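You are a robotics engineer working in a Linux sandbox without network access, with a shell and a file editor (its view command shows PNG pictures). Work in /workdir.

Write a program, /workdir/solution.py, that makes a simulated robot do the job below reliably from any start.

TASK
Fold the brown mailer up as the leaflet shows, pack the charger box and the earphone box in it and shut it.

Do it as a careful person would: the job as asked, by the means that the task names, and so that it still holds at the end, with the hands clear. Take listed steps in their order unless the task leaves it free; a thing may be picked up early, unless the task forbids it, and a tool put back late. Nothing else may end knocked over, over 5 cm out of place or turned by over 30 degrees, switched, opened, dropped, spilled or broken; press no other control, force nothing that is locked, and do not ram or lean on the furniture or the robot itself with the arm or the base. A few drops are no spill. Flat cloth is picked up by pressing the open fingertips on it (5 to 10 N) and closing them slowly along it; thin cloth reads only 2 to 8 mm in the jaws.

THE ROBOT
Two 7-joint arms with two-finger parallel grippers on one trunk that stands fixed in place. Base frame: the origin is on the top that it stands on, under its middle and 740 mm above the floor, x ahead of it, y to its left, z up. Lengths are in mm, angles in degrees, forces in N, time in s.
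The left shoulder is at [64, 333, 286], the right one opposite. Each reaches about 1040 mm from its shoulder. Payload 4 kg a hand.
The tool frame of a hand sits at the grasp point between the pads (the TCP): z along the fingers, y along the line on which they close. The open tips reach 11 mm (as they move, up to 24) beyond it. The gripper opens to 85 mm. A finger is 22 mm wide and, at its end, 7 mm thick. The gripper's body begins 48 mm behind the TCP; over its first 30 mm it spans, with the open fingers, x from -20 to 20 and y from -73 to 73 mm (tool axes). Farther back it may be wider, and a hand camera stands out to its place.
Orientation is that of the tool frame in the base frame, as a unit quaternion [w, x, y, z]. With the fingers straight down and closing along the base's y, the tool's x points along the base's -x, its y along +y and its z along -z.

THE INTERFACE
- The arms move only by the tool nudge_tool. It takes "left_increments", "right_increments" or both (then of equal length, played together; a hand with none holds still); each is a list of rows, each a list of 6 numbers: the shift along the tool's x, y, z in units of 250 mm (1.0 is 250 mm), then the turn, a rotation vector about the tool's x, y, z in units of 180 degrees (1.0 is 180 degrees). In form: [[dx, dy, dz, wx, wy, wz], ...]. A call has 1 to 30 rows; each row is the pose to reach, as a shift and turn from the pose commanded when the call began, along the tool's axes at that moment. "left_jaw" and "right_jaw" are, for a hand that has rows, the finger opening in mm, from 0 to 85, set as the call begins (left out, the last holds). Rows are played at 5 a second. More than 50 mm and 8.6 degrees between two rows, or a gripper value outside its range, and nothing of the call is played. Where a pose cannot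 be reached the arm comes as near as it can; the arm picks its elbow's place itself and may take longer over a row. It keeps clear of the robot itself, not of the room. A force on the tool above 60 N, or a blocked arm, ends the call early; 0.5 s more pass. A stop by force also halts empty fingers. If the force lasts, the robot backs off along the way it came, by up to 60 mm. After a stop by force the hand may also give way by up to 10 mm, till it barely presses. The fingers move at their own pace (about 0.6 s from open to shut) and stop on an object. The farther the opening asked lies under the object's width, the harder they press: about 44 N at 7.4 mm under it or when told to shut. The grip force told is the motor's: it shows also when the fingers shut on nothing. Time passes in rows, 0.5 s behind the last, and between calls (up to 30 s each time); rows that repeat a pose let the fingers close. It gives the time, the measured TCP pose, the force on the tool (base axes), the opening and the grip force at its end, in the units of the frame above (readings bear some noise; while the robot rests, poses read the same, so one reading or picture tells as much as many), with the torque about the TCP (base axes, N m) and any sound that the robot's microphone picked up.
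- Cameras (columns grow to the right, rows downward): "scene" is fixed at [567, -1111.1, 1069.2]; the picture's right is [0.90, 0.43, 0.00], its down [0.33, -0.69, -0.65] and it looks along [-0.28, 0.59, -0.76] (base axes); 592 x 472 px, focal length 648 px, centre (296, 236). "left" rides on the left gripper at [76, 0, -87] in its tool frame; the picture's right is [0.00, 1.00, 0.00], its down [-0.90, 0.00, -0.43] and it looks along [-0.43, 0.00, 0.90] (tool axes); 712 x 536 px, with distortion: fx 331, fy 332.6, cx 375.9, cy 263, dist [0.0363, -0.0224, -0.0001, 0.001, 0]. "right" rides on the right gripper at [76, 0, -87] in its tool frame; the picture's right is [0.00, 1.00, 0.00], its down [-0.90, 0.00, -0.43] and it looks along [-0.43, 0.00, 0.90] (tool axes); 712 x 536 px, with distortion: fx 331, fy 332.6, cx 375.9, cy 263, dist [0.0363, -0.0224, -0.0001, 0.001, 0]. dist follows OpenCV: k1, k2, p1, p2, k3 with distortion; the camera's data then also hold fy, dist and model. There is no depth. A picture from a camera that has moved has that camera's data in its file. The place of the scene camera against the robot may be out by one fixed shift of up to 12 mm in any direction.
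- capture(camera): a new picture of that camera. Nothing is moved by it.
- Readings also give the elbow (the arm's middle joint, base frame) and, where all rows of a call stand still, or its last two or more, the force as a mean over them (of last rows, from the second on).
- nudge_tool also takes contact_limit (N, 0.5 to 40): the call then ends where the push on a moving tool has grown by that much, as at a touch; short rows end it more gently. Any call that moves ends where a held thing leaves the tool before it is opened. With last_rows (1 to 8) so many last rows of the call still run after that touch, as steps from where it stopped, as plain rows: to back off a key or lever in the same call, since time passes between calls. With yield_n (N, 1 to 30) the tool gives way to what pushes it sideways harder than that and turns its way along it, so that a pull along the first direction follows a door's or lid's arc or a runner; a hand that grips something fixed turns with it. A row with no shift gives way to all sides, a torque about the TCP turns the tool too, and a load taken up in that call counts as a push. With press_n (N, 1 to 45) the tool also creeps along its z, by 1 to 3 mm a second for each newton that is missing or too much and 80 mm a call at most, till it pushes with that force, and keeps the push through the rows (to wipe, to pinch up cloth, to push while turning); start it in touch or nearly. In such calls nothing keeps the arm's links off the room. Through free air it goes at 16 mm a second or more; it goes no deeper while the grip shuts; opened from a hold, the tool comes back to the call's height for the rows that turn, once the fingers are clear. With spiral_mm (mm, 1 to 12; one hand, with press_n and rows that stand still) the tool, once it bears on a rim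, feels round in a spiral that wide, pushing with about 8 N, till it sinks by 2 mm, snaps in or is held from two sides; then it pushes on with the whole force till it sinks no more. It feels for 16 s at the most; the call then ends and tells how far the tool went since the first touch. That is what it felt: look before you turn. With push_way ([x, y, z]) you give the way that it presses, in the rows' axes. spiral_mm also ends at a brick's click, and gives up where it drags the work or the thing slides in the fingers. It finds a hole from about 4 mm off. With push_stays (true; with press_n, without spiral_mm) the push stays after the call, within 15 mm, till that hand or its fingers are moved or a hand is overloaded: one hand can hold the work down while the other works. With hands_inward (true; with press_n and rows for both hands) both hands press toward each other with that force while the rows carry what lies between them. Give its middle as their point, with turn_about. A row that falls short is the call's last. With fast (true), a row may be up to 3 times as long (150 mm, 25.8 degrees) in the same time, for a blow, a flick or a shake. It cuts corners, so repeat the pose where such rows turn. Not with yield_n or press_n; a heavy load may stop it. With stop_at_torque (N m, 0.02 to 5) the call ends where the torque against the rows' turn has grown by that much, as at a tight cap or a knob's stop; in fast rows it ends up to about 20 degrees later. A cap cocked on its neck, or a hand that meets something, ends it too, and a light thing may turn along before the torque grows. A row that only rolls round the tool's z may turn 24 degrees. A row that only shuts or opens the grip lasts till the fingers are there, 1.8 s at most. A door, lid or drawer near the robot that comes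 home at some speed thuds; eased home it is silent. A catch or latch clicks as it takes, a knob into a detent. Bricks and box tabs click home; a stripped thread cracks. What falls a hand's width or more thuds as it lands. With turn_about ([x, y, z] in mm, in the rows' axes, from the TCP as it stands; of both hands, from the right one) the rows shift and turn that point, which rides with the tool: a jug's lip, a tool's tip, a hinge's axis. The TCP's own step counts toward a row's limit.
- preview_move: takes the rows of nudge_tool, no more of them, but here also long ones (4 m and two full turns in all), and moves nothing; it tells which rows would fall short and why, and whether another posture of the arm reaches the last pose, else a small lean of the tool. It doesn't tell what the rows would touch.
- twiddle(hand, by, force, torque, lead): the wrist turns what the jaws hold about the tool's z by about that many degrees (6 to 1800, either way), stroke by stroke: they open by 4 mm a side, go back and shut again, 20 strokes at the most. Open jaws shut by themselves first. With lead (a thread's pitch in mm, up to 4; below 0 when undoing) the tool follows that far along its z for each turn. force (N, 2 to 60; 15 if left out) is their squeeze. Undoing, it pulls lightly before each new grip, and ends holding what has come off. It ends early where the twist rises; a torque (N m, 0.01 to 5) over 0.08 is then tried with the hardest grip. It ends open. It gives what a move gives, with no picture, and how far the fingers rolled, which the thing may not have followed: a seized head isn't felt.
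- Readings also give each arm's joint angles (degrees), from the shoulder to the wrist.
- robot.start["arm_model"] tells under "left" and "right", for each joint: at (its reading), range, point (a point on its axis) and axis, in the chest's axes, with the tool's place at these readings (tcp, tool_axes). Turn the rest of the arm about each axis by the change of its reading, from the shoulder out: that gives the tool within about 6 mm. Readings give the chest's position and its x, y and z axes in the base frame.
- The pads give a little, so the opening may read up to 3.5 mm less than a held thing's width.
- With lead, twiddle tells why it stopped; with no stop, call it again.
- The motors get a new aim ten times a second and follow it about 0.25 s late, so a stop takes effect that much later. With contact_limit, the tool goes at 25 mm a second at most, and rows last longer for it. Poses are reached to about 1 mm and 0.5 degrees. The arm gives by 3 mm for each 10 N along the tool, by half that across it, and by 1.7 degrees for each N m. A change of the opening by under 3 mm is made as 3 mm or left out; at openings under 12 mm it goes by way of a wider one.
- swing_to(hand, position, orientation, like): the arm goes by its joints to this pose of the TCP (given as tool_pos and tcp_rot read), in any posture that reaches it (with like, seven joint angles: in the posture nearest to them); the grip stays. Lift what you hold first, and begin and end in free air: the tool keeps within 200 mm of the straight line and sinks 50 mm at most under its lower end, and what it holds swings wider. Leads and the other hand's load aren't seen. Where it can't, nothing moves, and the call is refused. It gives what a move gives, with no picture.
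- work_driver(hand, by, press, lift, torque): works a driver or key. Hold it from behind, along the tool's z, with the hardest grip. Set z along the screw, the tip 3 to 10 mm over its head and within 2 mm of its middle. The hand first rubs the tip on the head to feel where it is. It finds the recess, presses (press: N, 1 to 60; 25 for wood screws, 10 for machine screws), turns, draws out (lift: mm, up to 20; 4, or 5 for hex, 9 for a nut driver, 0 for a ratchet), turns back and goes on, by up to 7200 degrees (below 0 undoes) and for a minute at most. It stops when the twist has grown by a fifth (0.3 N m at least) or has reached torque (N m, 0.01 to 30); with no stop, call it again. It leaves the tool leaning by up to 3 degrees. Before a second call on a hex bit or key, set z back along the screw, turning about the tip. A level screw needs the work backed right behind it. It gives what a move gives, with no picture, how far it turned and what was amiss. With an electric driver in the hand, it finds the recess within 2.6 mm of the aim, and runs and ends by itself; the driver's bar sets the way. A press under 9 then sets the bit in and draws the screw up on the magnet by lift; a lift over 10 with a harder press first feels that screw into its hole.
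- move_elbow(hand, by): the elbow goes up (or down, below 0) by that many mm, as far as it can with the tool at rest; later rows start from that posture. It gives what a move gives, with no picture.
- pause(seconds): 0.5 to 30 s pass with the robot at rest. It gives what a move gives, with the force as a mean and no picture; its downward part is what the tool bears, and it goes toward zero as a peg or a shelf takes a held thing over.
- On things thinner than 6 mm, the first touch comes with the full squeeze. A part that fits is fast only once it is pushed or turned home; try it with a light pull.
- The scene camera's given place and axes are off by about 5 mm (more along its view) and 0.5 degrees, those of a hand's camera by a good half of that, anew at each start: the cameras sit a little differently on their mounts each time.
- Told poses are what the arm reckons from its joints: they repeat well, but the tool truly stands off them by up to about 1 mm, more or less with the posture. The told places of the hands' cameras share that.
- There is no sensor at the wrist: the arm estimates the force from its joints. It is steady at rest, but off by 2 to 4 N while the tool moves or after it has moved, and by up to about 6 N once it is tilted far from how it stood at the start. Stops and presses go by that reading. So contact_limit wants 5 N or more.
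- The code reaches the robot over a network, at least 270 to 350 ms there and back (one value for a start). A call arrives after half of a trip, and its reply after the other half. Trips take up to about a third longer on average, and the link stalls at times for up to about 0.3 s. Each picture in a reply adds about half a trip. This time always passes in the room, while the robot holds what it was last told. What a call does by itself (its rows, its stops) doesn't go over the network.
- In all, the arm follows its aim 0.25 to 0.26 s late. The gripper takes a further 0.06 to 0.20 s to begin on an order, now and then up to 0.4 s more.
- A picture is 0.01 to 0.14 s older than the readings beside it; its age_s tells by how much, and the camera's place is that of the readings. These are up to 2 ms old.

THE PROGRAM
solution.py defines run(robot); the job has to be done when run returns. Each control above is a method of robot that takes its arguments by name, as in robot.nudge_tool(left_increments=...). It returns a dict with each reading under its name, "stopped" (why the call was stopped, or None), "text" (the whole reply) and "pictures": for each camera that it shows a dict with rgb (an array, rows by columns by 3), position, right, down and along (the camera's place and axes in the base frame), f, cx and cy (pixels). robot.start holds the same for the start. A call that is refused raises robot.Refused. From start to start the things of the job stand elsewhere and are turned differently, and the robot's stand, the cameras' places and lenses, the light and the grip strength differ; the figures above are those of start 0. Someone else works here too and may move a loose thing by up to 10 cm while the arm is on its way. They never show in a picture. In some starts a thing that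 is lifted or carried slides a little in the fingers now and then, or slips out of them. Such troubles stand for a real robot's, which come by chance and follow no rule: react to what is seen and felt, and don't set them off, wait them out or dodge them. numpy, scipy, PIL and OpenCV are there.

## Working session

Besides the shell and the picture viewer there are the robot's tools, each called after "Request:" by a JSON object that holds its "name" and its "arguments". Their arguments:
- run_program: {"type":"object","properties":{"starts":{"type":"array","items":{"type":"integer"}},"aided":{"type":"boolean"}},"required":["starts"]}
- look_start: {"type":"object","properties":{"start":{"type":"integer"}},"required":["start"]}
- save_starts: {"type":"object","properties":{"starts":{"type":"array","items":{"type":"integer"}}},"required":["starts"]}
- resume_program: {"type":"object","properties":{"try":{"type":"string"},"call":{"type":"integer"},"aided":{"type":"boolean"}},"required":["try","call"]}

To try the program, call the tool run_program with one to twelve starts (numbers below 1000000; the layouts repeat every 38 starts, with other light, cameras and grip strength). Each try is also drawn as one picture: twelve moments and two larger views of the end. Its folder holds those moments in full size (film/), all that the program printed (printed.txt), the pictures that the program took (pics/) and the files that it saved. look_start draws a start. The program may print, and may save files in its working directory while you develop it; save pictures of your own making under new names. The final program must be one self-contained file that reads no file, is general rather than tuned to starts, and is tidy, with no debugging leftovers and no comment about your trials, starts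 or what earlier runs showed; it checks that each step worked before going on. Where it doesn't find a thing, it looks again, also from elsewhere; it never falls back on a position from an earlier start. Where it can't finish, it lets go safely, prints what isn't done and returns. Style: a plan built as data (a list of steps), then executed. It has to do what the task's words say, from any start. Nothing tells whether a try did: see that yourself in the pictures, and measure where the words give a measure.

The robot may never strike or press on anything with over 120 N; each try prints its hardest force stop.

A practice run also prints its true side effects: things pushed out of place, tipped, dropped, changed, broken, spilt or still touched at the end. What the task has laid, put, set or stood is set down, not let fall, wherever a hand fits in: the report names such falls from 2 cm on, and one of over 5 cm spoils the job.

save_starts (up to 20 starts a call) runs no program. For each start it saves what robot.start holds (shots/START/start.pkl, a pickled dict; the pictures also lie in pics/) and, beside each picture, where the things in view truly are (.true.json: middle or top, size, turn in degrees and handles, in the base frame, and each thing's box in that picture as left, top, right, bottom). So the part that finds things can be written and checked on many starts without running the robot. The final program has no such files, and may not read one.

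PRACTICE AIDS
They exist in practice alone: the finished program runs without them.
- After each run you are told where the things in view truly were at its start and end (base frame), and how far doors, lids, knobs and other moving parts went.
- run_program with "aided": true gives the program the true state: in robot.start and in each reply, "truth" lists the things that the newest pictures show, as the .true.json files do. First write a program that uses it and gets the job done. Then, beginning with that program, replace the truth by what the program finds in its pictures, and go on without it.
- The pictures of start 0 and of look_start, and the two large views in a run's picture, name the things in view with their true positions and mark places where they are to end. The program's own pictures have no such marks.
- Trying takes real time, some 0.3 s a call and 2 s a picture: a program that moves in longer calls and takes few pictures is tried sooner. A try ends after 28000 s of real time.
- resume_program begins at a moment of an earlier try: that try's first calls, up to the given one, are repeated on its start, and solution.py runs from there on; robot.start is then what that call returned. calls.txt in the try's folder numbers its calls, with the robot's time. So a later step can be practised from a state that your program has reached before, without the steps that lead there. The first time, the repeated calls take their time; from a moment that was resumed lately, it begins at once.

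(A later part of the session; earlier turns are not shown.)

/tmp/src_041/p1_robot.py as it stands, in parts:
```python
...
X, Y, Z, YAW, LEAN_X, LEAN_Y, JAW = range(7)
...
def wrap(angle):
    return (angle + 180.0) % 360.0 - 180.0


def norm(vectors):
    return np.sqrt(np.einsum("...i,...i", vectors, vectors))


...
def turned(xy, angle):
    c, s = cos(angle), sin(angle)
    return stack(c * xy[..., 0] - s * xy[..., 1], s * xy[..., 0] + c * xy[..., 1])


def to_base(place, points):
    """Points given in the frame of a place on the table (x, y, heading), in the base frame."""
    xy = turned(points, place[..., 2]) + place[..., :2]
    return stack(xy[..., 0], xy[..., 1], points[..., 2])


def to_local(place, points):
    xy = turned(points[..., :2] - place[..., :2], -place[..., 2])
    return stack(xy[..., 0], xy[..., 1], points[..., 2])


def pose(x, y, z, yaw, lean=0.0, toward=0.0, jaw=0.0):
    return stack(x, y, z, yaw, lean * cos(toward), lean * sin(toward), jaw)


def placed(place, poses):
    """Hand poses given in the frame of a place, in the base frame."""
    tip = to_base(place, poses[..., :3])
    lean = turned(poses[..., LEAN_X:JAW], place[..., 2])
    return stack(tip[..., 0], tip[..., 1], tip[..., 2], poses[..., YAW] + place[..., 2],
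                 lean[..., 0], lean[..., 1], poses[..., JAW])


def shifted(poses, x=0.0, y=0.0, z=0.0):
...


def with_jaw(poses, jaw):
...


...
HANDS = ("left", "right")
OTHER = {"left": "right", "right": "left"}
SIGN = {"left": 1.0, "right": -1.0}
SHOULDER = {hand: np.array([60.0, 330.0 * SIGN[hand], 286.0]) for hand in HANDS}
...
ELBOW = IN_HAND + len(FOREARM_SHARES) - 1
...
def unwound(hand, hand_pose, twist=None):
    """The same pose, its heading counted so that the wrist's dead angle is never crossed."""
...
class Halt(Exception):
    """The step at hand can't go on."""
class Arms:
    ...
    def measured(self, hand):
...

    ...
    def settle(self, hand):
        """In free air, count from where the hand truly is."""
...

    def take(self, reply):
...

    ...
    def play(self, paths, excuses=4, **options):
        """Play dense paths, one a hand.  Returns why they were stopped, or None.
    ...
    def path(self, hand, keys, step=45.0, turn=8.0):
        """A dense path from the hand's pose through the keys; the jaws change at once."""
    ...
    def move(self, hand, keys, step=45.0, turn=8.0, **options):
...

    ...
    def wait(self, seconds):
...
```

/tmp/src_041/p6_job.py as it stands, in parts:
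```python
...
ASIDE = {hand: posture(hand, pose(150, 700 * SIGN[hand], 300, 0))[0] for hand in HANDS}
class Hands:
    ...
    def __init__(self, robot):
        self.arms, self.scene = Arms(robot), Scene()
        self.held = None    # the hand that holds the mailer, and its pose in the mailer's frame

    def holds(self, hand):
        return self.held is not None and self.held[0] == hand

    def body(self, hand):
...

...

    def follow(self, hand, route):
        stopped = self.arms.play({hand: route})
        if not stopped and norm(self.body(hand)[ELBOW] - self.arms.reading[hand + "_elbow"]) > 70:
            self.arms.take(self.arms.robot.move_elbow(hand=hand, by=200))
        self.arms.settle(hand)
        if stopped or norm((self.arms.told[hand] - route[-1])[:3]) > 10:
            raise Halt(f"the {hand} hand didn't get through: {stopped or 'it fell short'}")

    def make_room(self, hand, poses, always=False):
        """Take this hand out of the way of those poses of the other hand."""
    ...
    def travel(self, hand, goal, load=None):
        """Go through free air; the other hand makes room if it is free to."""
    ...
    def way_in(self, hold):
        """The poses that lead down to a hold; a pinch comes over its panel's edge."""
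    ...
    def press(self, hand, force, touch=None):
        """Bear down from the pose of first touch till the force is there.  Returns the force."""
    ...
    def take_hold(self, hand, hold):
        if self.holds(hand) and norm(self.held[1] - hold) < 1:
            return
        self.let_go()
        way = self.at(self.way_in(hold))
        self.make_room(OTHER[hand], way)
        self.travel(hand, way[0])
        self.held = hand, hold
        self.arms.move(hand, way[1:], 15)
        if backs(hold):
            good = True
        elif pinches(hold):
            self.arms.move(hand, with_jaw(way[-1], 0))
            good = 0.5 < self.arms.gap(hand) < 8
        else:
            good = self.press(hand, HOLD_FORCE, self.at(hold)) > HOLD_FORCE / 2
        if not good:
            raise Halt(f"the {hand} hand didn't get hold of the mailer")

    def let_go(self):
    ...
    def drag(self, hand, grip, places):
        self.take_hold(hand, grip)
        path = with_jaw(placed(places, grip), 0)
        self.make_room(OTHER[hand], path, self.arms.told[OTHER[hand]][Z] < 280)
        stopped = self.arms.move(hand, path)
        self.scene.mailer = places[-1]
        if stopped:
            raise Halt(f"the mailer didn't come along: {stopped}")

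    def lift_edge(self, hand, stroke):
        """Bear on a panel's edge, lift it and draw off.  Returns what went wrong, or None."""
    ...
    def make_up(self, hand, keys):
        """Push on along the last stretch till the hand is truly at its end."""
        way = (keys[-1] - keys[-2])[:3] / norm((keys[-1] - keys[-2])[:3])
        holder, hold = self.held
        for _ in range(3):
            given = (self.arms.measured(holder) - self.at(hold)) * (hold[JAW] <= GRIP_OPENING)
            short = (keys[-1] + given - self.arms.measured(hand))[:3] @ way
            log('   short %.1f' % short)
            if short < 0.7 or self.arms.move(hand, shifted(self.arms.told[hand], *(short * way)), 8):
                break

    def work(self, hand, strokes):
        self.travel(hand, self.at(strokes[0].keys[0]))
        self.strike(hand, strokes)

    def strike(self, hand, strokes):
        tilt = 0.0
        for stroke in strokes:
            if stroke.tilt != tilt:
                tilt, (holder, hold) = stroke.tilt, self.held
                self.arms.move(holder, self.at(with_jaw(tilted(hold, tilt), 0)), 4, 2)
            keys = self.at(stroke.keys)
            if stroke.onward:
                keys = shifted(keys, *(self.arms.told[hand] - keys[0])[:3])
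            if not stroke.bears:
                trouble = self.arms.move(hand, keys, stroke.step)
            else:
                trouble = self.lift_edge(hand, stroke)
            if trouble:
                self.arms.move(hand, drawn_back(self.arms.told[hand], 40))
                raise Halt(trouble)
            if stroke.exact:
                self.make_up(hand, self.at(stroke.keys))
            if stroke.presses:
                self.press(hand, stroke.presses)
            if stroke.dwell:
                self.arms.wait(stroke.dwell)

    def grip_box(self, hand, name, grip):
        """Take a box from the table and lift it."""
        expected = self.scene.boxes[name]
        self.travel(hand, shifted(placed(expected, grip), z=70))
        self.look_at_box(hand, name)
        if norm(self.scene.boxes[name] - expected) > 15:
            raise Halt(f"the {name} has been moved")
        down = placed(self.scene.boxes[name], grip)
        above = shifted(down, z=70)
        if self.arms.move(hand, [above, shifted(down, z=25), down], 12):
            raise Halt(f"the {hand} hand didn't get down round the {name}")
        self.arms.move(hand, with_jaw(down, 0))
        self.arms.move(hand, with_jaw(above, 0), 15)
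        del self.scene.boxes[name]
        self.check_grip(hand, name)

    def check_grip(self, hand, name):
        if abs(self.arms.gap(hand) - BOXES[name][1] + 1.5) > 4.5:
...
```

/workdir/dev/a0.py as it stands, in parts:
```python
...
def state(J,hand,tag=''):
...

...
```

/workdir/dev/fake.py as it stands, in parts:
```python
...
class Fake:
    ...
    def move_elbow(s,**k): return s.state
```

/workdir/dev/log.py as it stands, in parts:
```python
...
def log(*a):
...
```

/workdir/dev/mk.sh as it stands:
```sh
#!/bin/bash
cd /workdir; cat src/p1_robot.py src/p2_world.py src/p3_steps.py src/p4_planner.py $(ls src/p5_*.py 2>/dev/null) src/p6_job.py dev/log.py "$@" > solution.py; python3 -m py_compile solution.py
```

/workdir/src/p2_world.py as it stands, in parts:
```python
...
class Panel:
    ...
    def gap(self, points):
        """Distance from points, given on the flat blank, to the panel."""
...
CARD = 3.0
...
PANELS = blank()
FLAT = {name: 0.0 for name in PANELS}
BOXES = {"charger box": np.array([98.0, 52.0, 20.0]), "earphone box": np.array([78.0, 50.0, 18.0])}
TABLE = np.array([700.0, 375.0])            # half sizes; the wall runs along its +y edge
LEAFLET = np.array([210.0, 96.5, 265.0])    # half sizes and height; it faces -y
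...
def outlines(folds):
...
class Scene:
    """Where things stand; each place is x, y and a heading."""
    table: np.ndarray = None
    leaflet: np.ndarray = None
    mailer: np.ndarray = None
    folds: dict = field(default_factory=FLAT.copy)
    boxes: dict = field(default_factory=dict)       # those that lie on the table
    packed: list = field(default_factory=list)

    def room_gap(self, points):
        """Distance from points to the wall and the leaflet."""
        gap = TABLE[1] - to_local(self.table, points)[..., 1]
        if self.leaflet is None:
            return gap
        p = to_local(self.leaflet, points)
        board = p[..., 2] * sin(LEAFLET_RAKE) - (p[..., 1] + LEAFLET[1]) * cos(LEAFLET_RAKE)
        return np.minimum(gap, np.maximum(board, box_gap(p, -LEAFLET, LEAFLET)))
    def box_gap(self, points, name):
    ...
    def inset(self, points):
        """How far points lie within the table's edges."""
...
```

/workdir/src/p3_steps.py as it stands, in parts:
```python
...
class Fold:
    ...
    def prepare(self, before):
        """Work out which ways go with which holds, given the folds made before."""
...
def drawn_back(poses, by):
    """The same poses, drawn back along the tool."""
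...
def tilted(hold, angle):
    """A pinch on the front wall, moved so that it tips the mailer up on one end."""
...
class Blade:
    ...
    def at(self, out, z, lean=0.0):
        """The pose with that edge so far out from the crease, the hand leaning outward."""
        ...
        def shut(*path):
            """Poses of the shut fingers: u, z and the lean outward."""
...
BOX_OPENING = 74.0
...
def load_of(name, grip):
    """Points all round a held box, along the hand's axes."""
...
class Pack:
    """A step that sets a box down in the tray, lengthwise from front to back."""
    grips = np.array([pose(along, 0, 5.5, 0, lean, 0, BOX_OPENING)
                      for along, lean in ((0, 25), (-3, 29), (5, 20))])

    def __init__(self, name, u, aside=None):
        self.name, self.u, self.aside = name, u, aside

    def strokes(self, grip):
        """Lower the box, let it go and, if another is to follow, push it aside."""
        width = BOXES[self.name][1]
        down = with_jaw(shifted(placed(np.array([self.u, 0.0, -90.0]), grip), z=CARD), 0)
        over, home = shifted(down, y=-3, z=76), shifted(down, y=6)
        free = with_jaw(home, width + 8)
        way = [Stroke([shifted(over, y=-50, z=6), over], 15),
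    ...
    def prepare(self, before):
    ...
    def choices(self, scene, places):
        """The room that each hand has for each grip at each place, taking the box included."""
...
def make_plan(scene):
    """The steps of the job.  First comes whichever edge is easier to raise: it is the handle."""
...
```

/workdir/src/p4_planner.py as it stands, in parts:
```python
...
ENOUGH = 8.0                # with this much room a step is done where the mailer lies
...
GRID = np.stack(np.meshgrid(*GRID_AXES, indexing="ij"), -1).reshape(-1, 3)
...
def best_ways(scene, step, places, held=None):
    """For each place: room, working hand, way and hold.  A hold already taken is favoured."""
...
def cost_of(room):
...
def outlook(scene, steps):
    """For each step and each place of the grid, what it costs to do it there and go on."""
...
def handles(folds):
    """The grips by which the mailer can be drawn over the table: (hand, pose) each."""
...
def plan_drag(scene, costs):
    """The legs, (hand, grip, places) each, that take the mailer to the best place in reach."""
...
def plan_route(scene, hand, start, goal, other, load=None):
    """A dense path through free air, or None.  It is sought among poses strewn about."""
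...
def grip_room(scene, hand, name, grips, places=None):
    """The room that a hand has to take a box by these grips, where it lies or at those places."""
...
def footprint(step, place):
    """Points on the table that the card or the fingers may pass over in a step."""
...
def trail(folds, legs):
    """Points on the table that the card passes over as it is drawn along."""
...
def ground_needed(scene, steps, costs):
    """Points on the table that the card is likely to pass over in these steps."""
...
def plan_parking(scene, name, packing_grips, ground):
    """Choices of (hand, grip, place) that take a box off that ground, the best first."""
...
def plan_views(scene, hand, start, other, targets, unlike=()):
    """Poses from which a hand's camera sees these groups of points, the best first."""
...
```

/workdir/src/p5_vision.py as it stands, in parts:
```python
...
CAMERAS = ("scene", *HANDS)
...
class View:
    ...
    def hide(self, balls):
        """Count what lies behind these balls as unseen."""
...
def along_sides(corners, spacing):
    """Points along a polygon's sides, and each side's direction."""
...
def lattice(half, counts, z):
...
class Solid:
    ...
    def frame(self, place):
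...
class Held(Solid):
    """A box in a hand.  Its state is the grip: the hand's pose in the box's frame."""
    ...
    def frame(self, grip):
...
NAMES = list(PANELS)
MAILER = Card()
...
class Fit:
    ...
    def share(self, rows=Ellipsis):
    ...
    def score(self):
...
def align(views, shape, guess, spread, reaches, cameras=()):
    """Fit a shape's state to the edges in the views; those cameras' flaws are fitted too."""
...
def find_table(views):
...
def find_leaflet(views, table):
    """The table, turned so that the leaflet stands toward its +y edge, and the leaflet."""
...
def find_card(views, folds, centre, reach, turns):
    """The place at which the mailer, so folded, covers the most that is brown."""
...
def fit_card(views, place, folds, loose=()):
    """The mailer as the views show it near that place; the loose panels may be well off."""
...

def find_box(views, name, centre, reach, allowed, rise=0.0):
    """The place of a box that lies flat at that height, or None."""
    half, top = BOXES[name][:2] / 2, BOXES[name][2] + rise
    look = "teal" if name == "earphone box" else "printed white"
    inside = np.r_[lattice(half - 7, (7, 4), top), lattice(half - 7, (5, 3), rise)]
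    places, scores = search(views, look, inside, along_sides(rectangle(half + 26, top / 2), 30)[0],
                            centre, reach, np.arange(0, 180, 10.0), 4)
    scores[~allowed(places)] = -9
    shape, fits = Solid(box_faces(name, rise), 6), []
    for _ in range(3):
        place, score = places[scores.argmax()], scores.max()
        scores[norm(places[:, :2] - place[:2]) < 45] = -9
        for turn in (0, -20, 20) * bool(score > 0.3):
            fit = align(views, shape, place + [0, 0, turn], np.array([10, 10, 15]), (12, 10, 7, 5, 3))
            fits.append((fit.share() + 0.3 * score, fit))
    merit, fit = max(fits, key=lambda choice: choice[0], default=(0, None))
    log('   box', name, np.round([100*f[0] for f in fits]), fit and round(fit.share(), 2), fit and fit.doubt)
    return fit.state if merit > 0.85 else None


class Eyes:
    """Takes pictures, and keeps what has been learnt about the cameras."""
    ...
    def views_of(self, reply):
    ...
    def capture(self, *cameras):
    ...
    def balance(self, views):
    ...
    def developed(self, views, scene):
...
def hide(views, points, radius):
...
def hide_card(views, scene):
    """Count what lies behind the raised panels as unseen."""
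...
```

```bash
cd /workdir && python3 - <<'E'
def rep(a,b):
    global s
    assert s.count(a)>=1,a
    s=s.replace(a,b)
s=open('src/p5_vision.py').read()
rep('''def find_box(views''','''def folds_of(fit):
    return dict(zip(NAMES, fit.state[3:]))


def read_card(views, place, folds, guesses):
    """The best fit for these guesses at the folds, with ill-fitting panels tried elsewhere."""
    fit = max((fit_card(views, place, {**folds, **guess}, guess) for guess in guesses), key=Fit.score)
    for name in NAMES[1:]:
        rows = np.isin(MAILER.panel, [k for k, other in enumerate(NAMES) if hangs_on(other, name)])
        if fit.sought[rows].sum() > 14 and fit.share(rows) < 0.4 and fit.share() > 0.2:
            folds = folds_of(fit)
            best = max((fit_card(views, fit.state[:3], {**folds, name: folds[name] + turn}, [name])
                        for turn in (-27, -11, 11, 27)), key=Fit.score)
            fit = best if best.score() > fit.score() + 5 else fit
    return fit


def hangs_on(name, other):
    return name == other or (name != "floor" and hangs_on(PANELS[name].parent, other))


def find_box(views''')
open('src/p5_vision.py','w').write(s)

s=open('src/p6_job.py').read()
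rep('''        self.held = None    # the hand that holds the mailer, and its pose in the mailer's frame
''','''        self.held = None    # the hand that holds the mailer, and its pose in the mailer's frame
        self.anchor = None  # where that hand took hold
''')
rep('''        if not stopped and norm(self.body(hand)[ELBOW] - self.arms.reading[hand + "_elbow"]) > 70:
            self.arms.take(self.arms.robot.move_elbow(hand=hand, by=200))
        self.arms.settle(hand)
''','''        if not stopped:
            self.raise_elbow(hand)
''')
rep('''    def follow(self''','''    def raise_elbow(self, hand):
        if norm(self.body(hand)[ELBOW] - self.arms.reading[hand + "_elbow"]) > 70:
            self.arms.take(self.arms.robot.move_elbow(hand=hand, by=200))
        self.arms.settle(hand)

    def follow(self''')
rep('''        self.held = hand, hold
''','''        self.held, self.anchor = (hand, hold), unwound(hand, self.at(hold))
''')
rep('''        way = self.at(self.way_in(hold))
        self.arms.move(hand, way[::-1], 20)
''','''        self.arms.move(hand, self.by_anchor(hold, self.way_in(hold)[::-1]), 20)

    def by_anchor(self, hold, poses):
        """Poses in the mailer's frame, counted from where that hold was taken."""
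        return self.at(poses) + self.anchor - self.at(hold)
''')
rep('''        self.scene.mailer = places[-1]
        if stopped:''','''        self.anchor = with_jaw(self.arms.told[hand], grip[JAW])
        turn = self.anchor[YAW] - grip[YAW]
        self.scene.mailer = np.r_[self.anchor[:2] - turned(grip, turn), turn]
        if stopped:''')
rep("(self.arms.measured(holder) - self.at(hold))","(self.arms.measured(holder) - self.anchor)")
a=s.index('    def work(self'); 
s=s[:a]+'''    def strike(self, hand, strokes):
        tilt = 0.0
        for stroke in strokes:
            if stroke.unless and self.scene.folds[stroke.unless[0]] > stroke.unless[1]:
                continue
            if stroke.tilt != tilt:
                tilt, (holder, hold) = stroke.tilt, self.held
                self.arms.move(holder, with_jaw(self.by_anchor(hold, tilted(hold, tilt)), 0), 4, 2)
            if stroke.bears:
                trouble = self.lift_edge(hand, stroke)
            else:
                trouble = self.arms.move(hand, self.at(stroke.keys), stroke.step)
            if trouble:
                self.arms.move(hand, drawn_back(self.arms.told[hand], 60), 15)
                raise Halt(trouble)
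            if stroke.exact:
                self.make_up(hand, self.at(stroke.keys))
            if stroke.presses:
                self.press(hand, stroke.presses)
            if stroke.dwell:
                self.arms.wait(stroke.dwell)


# The left hand's poses for a first look round, clear of whatever the room may hold.
SURVEY = [pose(330, 170, 400, -90, jaw=85), pose(360, 170, 470, 0, 25, 180, 85),
          pose(320, 170, 440, 0, 20, 0, 85), pose(300, 200, 470, 90, jaw=85)]


class Watch(Hands):
    """Finds the things and keeps the scene up to date."""

    def __init__(self, robot):
        super().__init__(robot)
        self.eyes = Eyes(self.arms)

    def look(self, *cameras):
        return self.eyes.developed(self.eyes.capture(*cameras), self.scene)

    def free_hand(self, point):
        return min(HANDS, key=lambda hand: 9999 * self.holds(hand) + norm(SHOULDER[hand][:2] - point[:2]))

    def view_from(self, hand, targets, unlike=()):
        """Take a hand to where its camera sees these groups of points.  Returns its pose."""
        start = self.arms.told[hand]
        for goal in plan_views(self.scene, hand, start, self.body(OTHER[hand]), targets, unlike)[:5]:
            if norm(goal - start) < 1:
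                break
            route = self.route(hand, goal)
            if route is not None:
                self.follow(hand, route)
                break
        return self.arms.told[hand].copy()

    def card_marks(self, names=PANELS):
        shapes = outlines(self.scene.folds)
        points = np.concatenate([along_sides(shapes[name], 14)[0] for name in names])
        return to_base(self.scene.mailer, points[::len(points) // 70 + 1])

    def look_round(self):
        """Find the table, the leaflet and the blank from high up.  Returns the views."""
        arms, scene, eyes = self.arms, self.scene, self.eyes
        views = eyes.views_of(arms.robot.start)
        for count, stance in enumerate(SURVEY):
            arms.play({hand: arms.path(hand, [
                with_jaw(shifted(arms.told[hand], z=max(330 - arms.told[hand][Z], 0)), 85),
                stance * [1, SIGN[hand], 1, SIGN[hand], 1, 1, 1]]) for hand in HANDS})
            for hand in HANDS:
                self.raise_elbow(hand)
            views += eyes.capture(*CAMERAS)
            if count:
                eyes.balance(views)
                table = find_table(eyes.developed(views, scene))
                if table is not None:
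                    scene.table, scene.leaflet = find_leaflet(views, table)
                if scene.leaflet is not None:
                    scene.mailer = find_card(eyes.developed(views, scene), FLAT, (250, 0), 620,
                                             np.arange(0, 360, 5.0))
                if scene.mailer is not None:
                    return views
        raise Halt("the table, the leaflet and the flat mailer weren't all found")

    def survey(self):
        """Find everything, and learn from close views of the blank how the cameras sit."""
        scene, views = self.scene, self.look_round()
        for hand in sorted(HANDS, key=lambda hand: SIGN[hand] * scene.mailer[1]):
            first = self.view_from(hand, [self.card_marks()])
            views += self.look(hand)
            self.view_from(hand, [self.card_marks()], [first])
            views += self.look(hand)
            if SIGN[hand] * scene.mailer[1] <= 0:
                self.make_room(hand, pose(*scene.mailer[:2], 150, 0), always=True)
        fit = align(views, MAILER, np.r_[scene.mailer, np.zeros(len(PANELS))],
                    np.r_[10, 10, 4, np.zeros(len(PANELS))], (14, 9, 6, 4, 3, 3), CAMERAS)
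        scene.mailer = fit.state[:3]
        log('calibrated', scene.mailer, fit.doubt[:3], round(fit.share(), 2), self.eyes.flaws)
        for name in reversed(BOXES):
            if not self.spot_box(views, name, np.array([200, 0]), 800):
                self.seek_box(name, scene.mailer)

    def see_mailer(self, views, guesses=({},)):
        """Bring the mailer's place and folds up to date.  Returns the fit, if it is sound."""
        scene = self.scene
        fit = read_card(views, scene.mailer, scene.folds, guesses)
        if fit.sought.sum() > 60 and fit.share() < 0.45:
            place = find_card(views, folds_of(fit), scene.mailer, 160,
                              scene.mailer[2] + np.arange(-50, 51, 5.0))
            if place is not None:
                fit = max(fit, read_card(views, place, scene.folds, guesses), key=Fit.score)
        if fit.share() < 0.35:
            return None
        scene.mailer, scene.folds = fit.state[:3], folds_of(fit)
        return fit

    def inspect(self, hand, names, guesses):
        """Look at those panels, from elsewhere if need be, till their folds are known."""
        views, stances = [], []
        for _ in range(3):
            stances.append(self.view_from(hand, [self.card_marks(names), self.card_marks()], stances))
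            views += self.look(hand) if views else self.look("scene", hand)
            fit = self.see_mailer(views, guesses)
            if fit and fit.doubt[:2].max() < 1.5 and all(
                    fit.doubt[3 + NAMES.index(name)] < 3.5 for name in names):
                return
        if not fit:
            raise Halt("the mailer wasn't found where it should be")

    def spot_box(self, views, name, centre, reach):
        """Look for a box on the table in these views.  Returns whether it was found."""
        scene = self.scene

        def allowed(places):
            spots = places * [1, 1, 0]
            return np.min([scene.inset(spots), scene.room_gap(spots) - 20]
                          + [scene.box_gap(spots, other) - 15 for other in scene.boxes if other != name]
                          + [box_gap(to_local(scene.mailer, spots), -TRAY, TRAY)], 0) > 0
        place = find_box(views, name, centre, reach, allowed)
        if place is not None:
            last = scene.boxes.get(name, place)
            place[2] = last[2] + wrap(2 * (place[2] - last[2])) / 2
            scene.boxes[name] = place
        return place is not None

    def spot_packed(self, views, name):
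        """Look for a box in the tray in these views.  Returns whether it lies there."""
        mailer = self.scene.mailer
        place = find_box(views, name, mailer, 90, lambda places: (np.abs(
            to_local(mailer, places)[:, :2]) < TRAY[:2] - 24).all(-1), CARD)
        if place is not None:
            self.scene.packed[name] = np.r_[to_local(mailer, place)[:2], place[2] - mailer[2]]
        return place is not None

    def seek_box(self, name, near):
        """Look for a box all over the table, beginning near that place."""
        scene = self.scene
        scene.boxes.pop(name, None)
        spots = to_base(scene.table, lattice(TABLE - 140, (5, 3), 0))
        spots = spots[(scene.room_gap(spots) > 40) & (spots[:, 0] > -60) & (norm(spots) < 900)]
        for spot in [near * [1, 1, 0], *spots[np.argsort(norm(spots[:, :2] - near[:2]))]]:
            hand = self.free_hand(spot)
            self.view_from(hand, [spot + lattice((110, 110), (5, 5), 10)])
            views = self.look("scene", hand)
            hide_card(views, scene)
            if self.spot_box(views, name, spot, 340) or (
                    scene.folds["back wall"] > 60 and self.spot_packed(views, name)):
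                return
        raise Halt(f"the {name} wasn't found")


ATTEMPTS = 5


class Job(Watch):
    """Carries out the steps, checks each and tries again where one has failed."""

    def __init__(self, robot):
        super().__init__(robot)
        self.costs = {}         # for each step, what each place of the grid would cost
        self.carried = None     # the hand that carries a box, its name, the grip, where it lay

    def grip_box(self, hand, name, grip):
        """Take a box from the table and lift it."""
        scene, expected = self.scene, self.scene.boxes[name]
        self.travel(hand, shifted(placed(expected, grip), z=70))
        if not self.spot_box(self.look(hand), name, expected, 170):
            self.seek_box(name, expected)
            raise Halt(f"the {name} wasn't where it had been")
        if norm(scene.boxes[name] - expected) > 15:
            raise Halt(f"the {name} has been moved")
        down = placed(scene.boxes[name], grip)
        above = shifted(down, z=70)
        self.carried = hand, name, grip, scene.boxes.pop(name)
        stopped = self.arms.move(hand, [above, shifted(down, z=25), down], 12)
        if not stopped:
            self.arms.move(hand, with_jaw(down, 0))
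        if stopped or not self.has_box():
            self.arms.move(hand, [with_jaw(self.arms.told[hand], BOX_OPENING), above], 20)
            raise Halt(f"the {hand} hand didn't get hold of the {name}")
        self.arms.move(hand, with_jaw(above, 0), 15)

    def has_box(self):
        hand, name = self.carried[:2]
        return self.arms.told[hand][JAW] == 0 and abs(self.arms.gap(hand) - BOXES[name][1] + 1) < 4.5

    def carry(self, goal):
        """Take the box there and see how it sits in the fingers.  Returns the grip and views."""
        hand, name, grip, home = self.carried
        self.travel(hand, with_jaw(goal, 0), load_of(name, grip))
        if not self.has_box():
            raise Halt(f"the {hand} hand has lost the {name}")
        views, shape = self.look(hand), Held(name, self.arms.measured(hand))
        fit = max((align(views, shape, grip + [along, 0, 0, 0, lean, 0, 0], np.array([5, 1, 4, 1, 8, 1, 0]),
                         (9, 6, 4, 3, 2)) for along in (0, -10, 10) for lean in (0, -12, 12)),
                  key=Fit.score)
        log('   in hand', fit.state - grip, fit.doubt, round(fit.share(), 2))
        if fit.share() > 0.5:
            grip = np.where(np.abs(fit.state - grip) > [1, 9, 1.5, 9, 2.5, 9, 9], fit.state, grip)
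        self.carried = hand, name, grip, home
        axes, origin = shape.frame(grip)
        hide(views, lattice(BOXES[name][:2] / 2 - 6, (9, 5), 10) @ axes + origin, 14)
        return grip, views

    def set_down(self, place):
        hand, name, grip, _ = self.carried
        level = [1, 1, 1, 1, 1, 0, 1]
        grip, _ = self.carry(shifted(placed(place, grip * level), z=45))
        down = with_jaw(placed(place, grip * level), 0)
        if self.arms.move(hand, [shifted(down, z=12), down], 8) and not self.has_box():
            raise Halt(f"the {hand} hand has lost the {name}")
        self.arms.move(hand, with_jaw(self.arms.told[hand], BOX_OPENING))
        self.carried, self.scene.boxes[name] = None, place
        self.arms.move(hand, with_jaw(shifted(down, z=70), BOX_OPENING), 25)

    def park(self, name, choices):
        """Move a box by the first of these choices for which there is a way through the air."""
        others = replace(self.scene, boxes={k: v for k, v in self.scene.boxes.items() if k != name})
        for hand, grip, place in choices:
            self.let_go()
            up = unwound(hand, shifted(placed(self.scene.boxes[name], grip), z=70))
            over = with_jaw(shifted(placed(place, grip * [1, 1, 1, 1, 1, 0, 1]), z=45), 0)
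            legs = (self.arms.told[hand], up, None), (up, over, load_of(name, grip))
            if all(plan_route(others, hand, a, b, ASIDE[OTHER[hand]], load) is not None
                   for a, b, load in legs):
                log('   parks', name, hand, grip, place)
                self.grip_box(hand, name, grip)
                return self.set_down(place)

    def clear(self, ground, steps):
        """Move the boxes that lie on that ground, or where they can't be taken for packing."""
        scene = self.scene
        for name in list(scene.boxes):
            ease = max(grip_room(scene, hand, name, Pack.grips).max() for hand in HANDS)
            if scene.box_gap(ground, name).min() < 22 or ease < ENOUGH:
                needed = np.r_[ground, ground_needed(scene, steps, self.costs)]
                self.park(name, plan_parking(scene, name, Pack.grips, needed))

    def make_ready(self, step, later):
        """Draw the mailer to where there is room for the step, and clear the ground for it."""
        scene = self.scene
        if handles(scene.folds) and step.rooms(scene, scene.mailer[None])[0] < ENOUGH:
            costs = self.costs[step.name]
            if isinstance(step, Pack):
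                costs = costs + cost_of(step.rooms(scene, GRID))
            legs = plan_drag(scene, costs)
            self.clear(trail(scene.folds, legs), [step, *later])
            for hand, grip, places in legs:
                log('   drag', hand, grip, places[-1])
                self.drag(hand, grip, places)
                self.see_mailer(self.look("scene", hand))
        ground = footprint(step, scene.mailer)
        if not handles(scene.folds):
            ground = ground_needed(scene, [step, *later], self.costs)
        if isinstance(step, Fold):
            self.clear(ground, [step, *later])

    def fold(self, step):
        scene = self.scene
        room, index, way, hold = best_ways(scene, step, scene.mailer[None], self.held)[0]
        hand, strokes, hold = HANDS[int(index)], step.ways[int(way)], step.holds[int(hold)]
        log(' room %.1f' % room, hand, 'hold', hold, 'way', strokes[1].keys[0])
        if room < -8:
            raise Halt("there is no room for the hands")
        self.take_hold(OTHER[hand], hold)
        self.travel(hand, self.at(strokes[0].keys[0]))
        expected = scene.mailer
        self.see_mailer(self.look(*CAMERAS))
        if norm((scene.mailer - expected) * [1, 1, 2]) > 10:
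            raise Halt("the mailer has been moved")
        log(' work')
        self.strike(hand, strokes)
        self.check(step, hand)

    def check(self, step, hand):
        before = self.scene.folds
        guesses = [{name: before[name] + share * (angle - before[name])
                    for name, angle in step.sets.items()} for share in (1, 0.75, 0.5, 0.25, 0)]
        self.scene.folds = {**before, **step.sets}
        self.inspect(hand, list(step.goal), guesses)

    def pack(self, step):
        scene, name = self.scene, step.name
        rooms = step.choices(scene, scene.mailer[None])[0]
        index, choice = np.unravel_index(rooms.argmax(), rooms.shape)
        hand, meant = HANDS[index], step.grips[choice]
        log(' room', rooms)
        self.let_go()
        self.grip_box(hand, name, meant)
        grip, views = self.carry(self.at(step.strokes(meant)[0].keys[0]))
        if (np.abs(grip - meant) > [10, 9, 7, 9, 9, 9, 9]).any():
            raise Halt(f"the {name} has slid in the fingers")
        expected = scene.mailer
        self.see_mailer(views + self.look("scene"))
        if norm((scene.mailer - expected) * [1, 1, 2]) > 25:
            raise Halt("the mailer has been moved")
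        log(' work')
        self.strike(hand, step.strokes(grip))
        self.carried = None
        self.view_from(hand, [to_base(scene.mailer, lattice((70, 40), (8, 5), 24)), self.card_marks()])
        views = self.look("scene", hand)
        self.see_mailer(views)
        hide_card(views, scene)
        if not self.spot_packed(views, name):
            self.seek_box(name, scene.mailer)

    def recover(self, step):
        """After a mishap: free the hands, and see again where everything is."""
        self.let_go()
        if self.carried and self.has_box():
            self.set_down(self.carried[3])
        if self.carried:
            (hand, name, *_), self.carried = self.carried, None
            self.seek_box(name, self.arms.told[hand][:3])
        hand = min(HANDS, key=lambda hand: norm(self.arms.told[hand][:2] - self.scene.mailer[:2]))
        if isinstance(step, Fold):
            self.check(step, hand)
        else:
            self.inspect(hand, ["floor"], [{}])

    def reached(self, step, attempts):
        """Whether the step is done; after two attempts the least that will do is enough."""
        if isinstance(step, Pack):
            return step.name in self.scene.packed
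        return all(self.scene.folds[name] >= (good if attempts < 2 else least)
                   for name, (least, good) in step.goal.items())

    def carry_out(self, step, later):
        attempts, trouble = 0, None
        for _ in range(2 * ATTEMPTS):
            try:
                if trouble:
                    trouble = self.recover(step)
                else:
                    if step.anew and attempts:
                        before, step = step.before, step.anew(self.scene.folds)
                        step.prepare({**before, **{name: self.scene.folds[name] for name in step.sets}})
                    attempts += 1
                    self.make_ready(step, later)
                    (self.pack if isinstance(step, Pack) else self.fold)(step)
            except Halt as mishap:
                trouble = mishap
                log('HALT', mishap)
            if not trouble and self.reached(step, attempts):
                return
            if not trouble and attempts == ATTEMPTS:
                break
        raise Halt(trouble or "it didn't stay so")

    def withdraw(self):
        """Let go of everything and take both hands up and away."""
        for action in (self.let_go, lambda: self.carried and self.has_box() and self.set_down(self.carried[3]),
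                       *(lambda hand=hand: self.step_back(hand) for hand in HANDS)):
            try:
                action()
            except Halt as trouble:
                print(f"While withdrawing: {trouble}.")

    def step_back(self, hand):
        if self.scene.mailer is not None and self.arms.told[hand][Z] < 200:
            self.make_room(hand, pose(*self.scene.mailer[:2], 150, 0), always=True)


def run(robot):
    job, steps = Job(robot), None
    try:
        job.survey()
        steps = make_plan(job.scene)
        job.costs = outlook(replace(job.scene, boxes={}), steps)
        while steps:
            log('==', steps[0].name)
            job.carry_out(steps[0], steps[1:])
            steps.pop(0)
        print("The mailer is folded, packed and shut.")
    except (Halt, robot.Refused) as trouble:
        print(f"Stopped: {trouble}.  Not done:",
              ", ".join(step.name for step in steps) if steps else "the whole job")
    job.withdraw()
'''
open('src/p6_job.py','w').write(s)
s=open('src/p2_world.py').read()
rep('''    packed: list = field(default_factory=list)
''','''    packed: dict = field(default_factory=dict)      # those in the tray, in the mailer's frame
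''')
rep('''TABLE = np''','''TRAY = np.array([98.3, 56.5, 63.0])          # half sizes and height
TABLE = np''')
open('src/p2_world.py','w').write(s)
s=open('src/p3_steps.py').read()
rep('''                      for along, lean in ((0, 25), (-3, 29), (5, 20))])

    def __init__''','''                      for along, lean in ((0, 25), (-3, 29), (5, 20))])
    anew = None

    def __init__''')
open('src/p3_steps.py','w').write(s)
E
```

```text
(no output)
```

```bash
cd /workdir; ls -la . src dev; wc -l src/*.py; cat dev/mk.sh; cat dev/log.py
```

```text
.:
total 116
drwxr-xr-x  9 agent agent  4096 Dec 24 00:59 .
drwxr-xr-x 22 root  root   4096 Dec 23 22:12 ..
drwxr-xr-x  2 agent agent  4096 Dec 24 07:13 __pycache__
drwxr-xr-x  2 agent agent  4096 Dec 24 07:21 dev
drwxr-xr-x  2 agent agent  4096 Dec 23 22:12 pics
drwxr-xr-x 64 agent agent  4096 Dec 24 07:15 runs
drwxr-xr-x 40 agent agent  4096 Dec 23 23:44 shots
-rw-r--r--  1 agent agent 70209 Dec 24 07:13 solution.py
drwxr-xr-x  2 agent agent  4096 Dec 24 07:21 src
drwxr-xr-x  3 agent agent  4096 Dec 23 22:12 start0

dev:
total 100
drwxr-xr-x 2 agent agent 4096 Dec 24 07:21 .
drwxr-xr-x 9 agent agent 4096 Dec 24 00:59 ..
-rw-r--r-- 1 agent agent 1936 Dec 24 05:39 a0.py
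-rw-r--r-- 1 agent agent 3301 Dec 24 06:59 a1.py
-rw-r--r-- 1 agent agent  138 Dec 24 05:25 a2.py
-rw-r--r-- 1 agent agent  499 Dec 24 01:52 a3.py
-rw-r--r-- 1 agent agent 1163 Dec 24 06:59 a4.py
-rw-r--r-- 1 agent agent  953 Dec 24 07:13 a5.py
-rw-r--r-- 1 agent agent  708 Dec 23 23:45 e1.py
-rw-r--r-- 1 agent agent 1530 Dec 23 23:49 e2.py
-rw-r--r-- 1 agent agent 1749 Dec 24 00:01 e3.py
-rw-r--r-- 1 agent agent 1747 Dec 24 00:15 e4.py
-rw-r--r-- 1 agent agent  853 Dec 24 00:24 e5.py
-rw-r--r-- 1 agent agent 1019 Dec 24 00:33 e6.py
-rw-r--r-- 1 agent agent  876 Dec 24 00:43 e7.py
-rw-r--r-- 1 agent agent 1511 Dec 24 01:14 fake.py
-rw-r--r-- 1 agent agent  864 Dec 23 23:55 lay.py
-rw-r--r-- 1 agent agent 1770 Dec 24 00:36 lay2.py
-rwxr-xr-x 1 agent agent  860 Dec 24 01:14 lg.sh
-rw-r--r-- 1 agent agent 3154 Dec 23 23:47 lib0.py
-rw-r--r-- 1 agent agent 2085 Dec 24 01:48 log.py
-rwxr-xr-x 1 agent agent  204 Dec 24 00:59 mk.sh
-rw-r--r-- 1 agent agent  830 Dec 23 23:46 vis0.py
-rw-r--r-- 1 agent agent 1579 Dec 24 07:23 vt.py
-rwxr-xr-x 1 agent agent  258 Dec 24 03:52 wk.sh

src:
total 128
drwxr-xr-x 2 agent agent  4096 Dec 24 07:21 .
drwxr-xr-x 9 agent agent  4096 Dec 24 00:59 ..
-rw-r--r-- 1 agent agent 13489 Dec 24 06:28 p1_robot.py
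-rw-r--r-- 1 agent agent  6827 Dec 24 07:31 p2_world.py
-rw-r--r-- 1 agent agent 23349 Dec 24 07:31 p3_steps.py
-rw-r--r-- 1 agent agent 18394 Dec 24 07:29 p4_planner.py
-rw-r--r-- 1 agent agent 22428 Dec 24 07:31 p5_vision.py
-rw-r--r-- 1 agent agent 26092 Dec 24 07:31 p6_job.py
   335 src/p1_robot.py
   155 src/p2_world.py
   473 src/p3_steps.py
   361 src/p4_planner.py
   474 src/p5_vision.py
   549 src/p6_job.py
  2347 total
#!/bin/bash
cd /workdir; cat src/p1_robot.py src/p2_world.py src/p3_steps.py src/p4_planner.py $(ls src/p5_*.py 2>/dev/null) src/p6_job.py dev/log.py "$@" > solution.py; python3 -m py_compile solution.py

# ---- dev logging
import time as _time
np.set_printoptions(precision=1, suppress=True, linewidth=220)
LOG=open('log.txt','w')
PEND=[]
def log(*a):
    if PEND: print(PEND.pop(),file=LOG)
    print(*a,file=LOG,flush=True)
_play=Arms.play
def _logged(self,paths,**k):
    r=_play(self,paths,**k)
    if PEND:
        for h in paths:
            if norm(self.lag(h))>1.4: PEND[0]+=' lag%s'%np.round(self.lag(h),1)
        print(PEND.pop(),file=LOG,flush=True)
    return r
Arms.play=_logged
SH={'right inner wall':'Ri','right wall top':'Rt','right outer wall':'Ro','right front ear':'Rfe','right back ear':'Rbe','right lid wing':'Rw','left inner wall':'Li','left wall top':'Lt','left outer wall':'Lo','left front ear':'Lfe','left back ear':'Lbe','left lid wing':'Lw','front wall':'F','back wall':'B','lid':'Lid','tuck flap':'T'}
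def tstr(r):
    out=[]
    for x in sorted(r.get('truth',[]) or [],key=lambda x:SH.get(x['name'][13:],'')):
        n=x['name']
        if n=='brown mailer': out.append('M%d,%d,%d y%d t%d'%(*x['centre'],x['yaw'],x['tilt']))
        elif n[13:] in SH and abs(x['now'])>=1: out.append('%s=%d'%(SH[n[13:]],x['now']))
    return ' '.join(out)
class Spy:
    def __init__(s,r): s.r=r; s.start=r.start; s.Refused=r.Refused; s.n=0; s.truth=r.start.get('truth')
    def __getattr__(s,name):
        f=getattr(s.r,name)
        def call(**k):
            r=f(**k); s.n+=1
            if r.get('truth'): s.truth=r['truth']
            if name in('nudge_tool','pause','move_elbow'):
                hs=[h for h in HANDS if h+'_increments' in k]
                fs=' '.join('%s[%d %d %d]'%(h[0],*r[h+'_contact_force']) for h in HANDS)
                extra=[l for l in r['text'].split('\n') if 'reach' in l or 'short' in l]
                if PEND: print(PEND.pop(),file=LOG,flush=True)
                PEND.append(' '.join(map(str,('  #%d %.0fs'%(s.n,r['time_s']),name[:5],''.join(h[0].upper()+str(len(k[h+'_increments']))+' g%.1f'%r[h+'_finger_gap'] for h in hs),fs,tstr(r),r['stopped'] or '',r.get('sound') or '',*extra))))
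            return r
        return call
```

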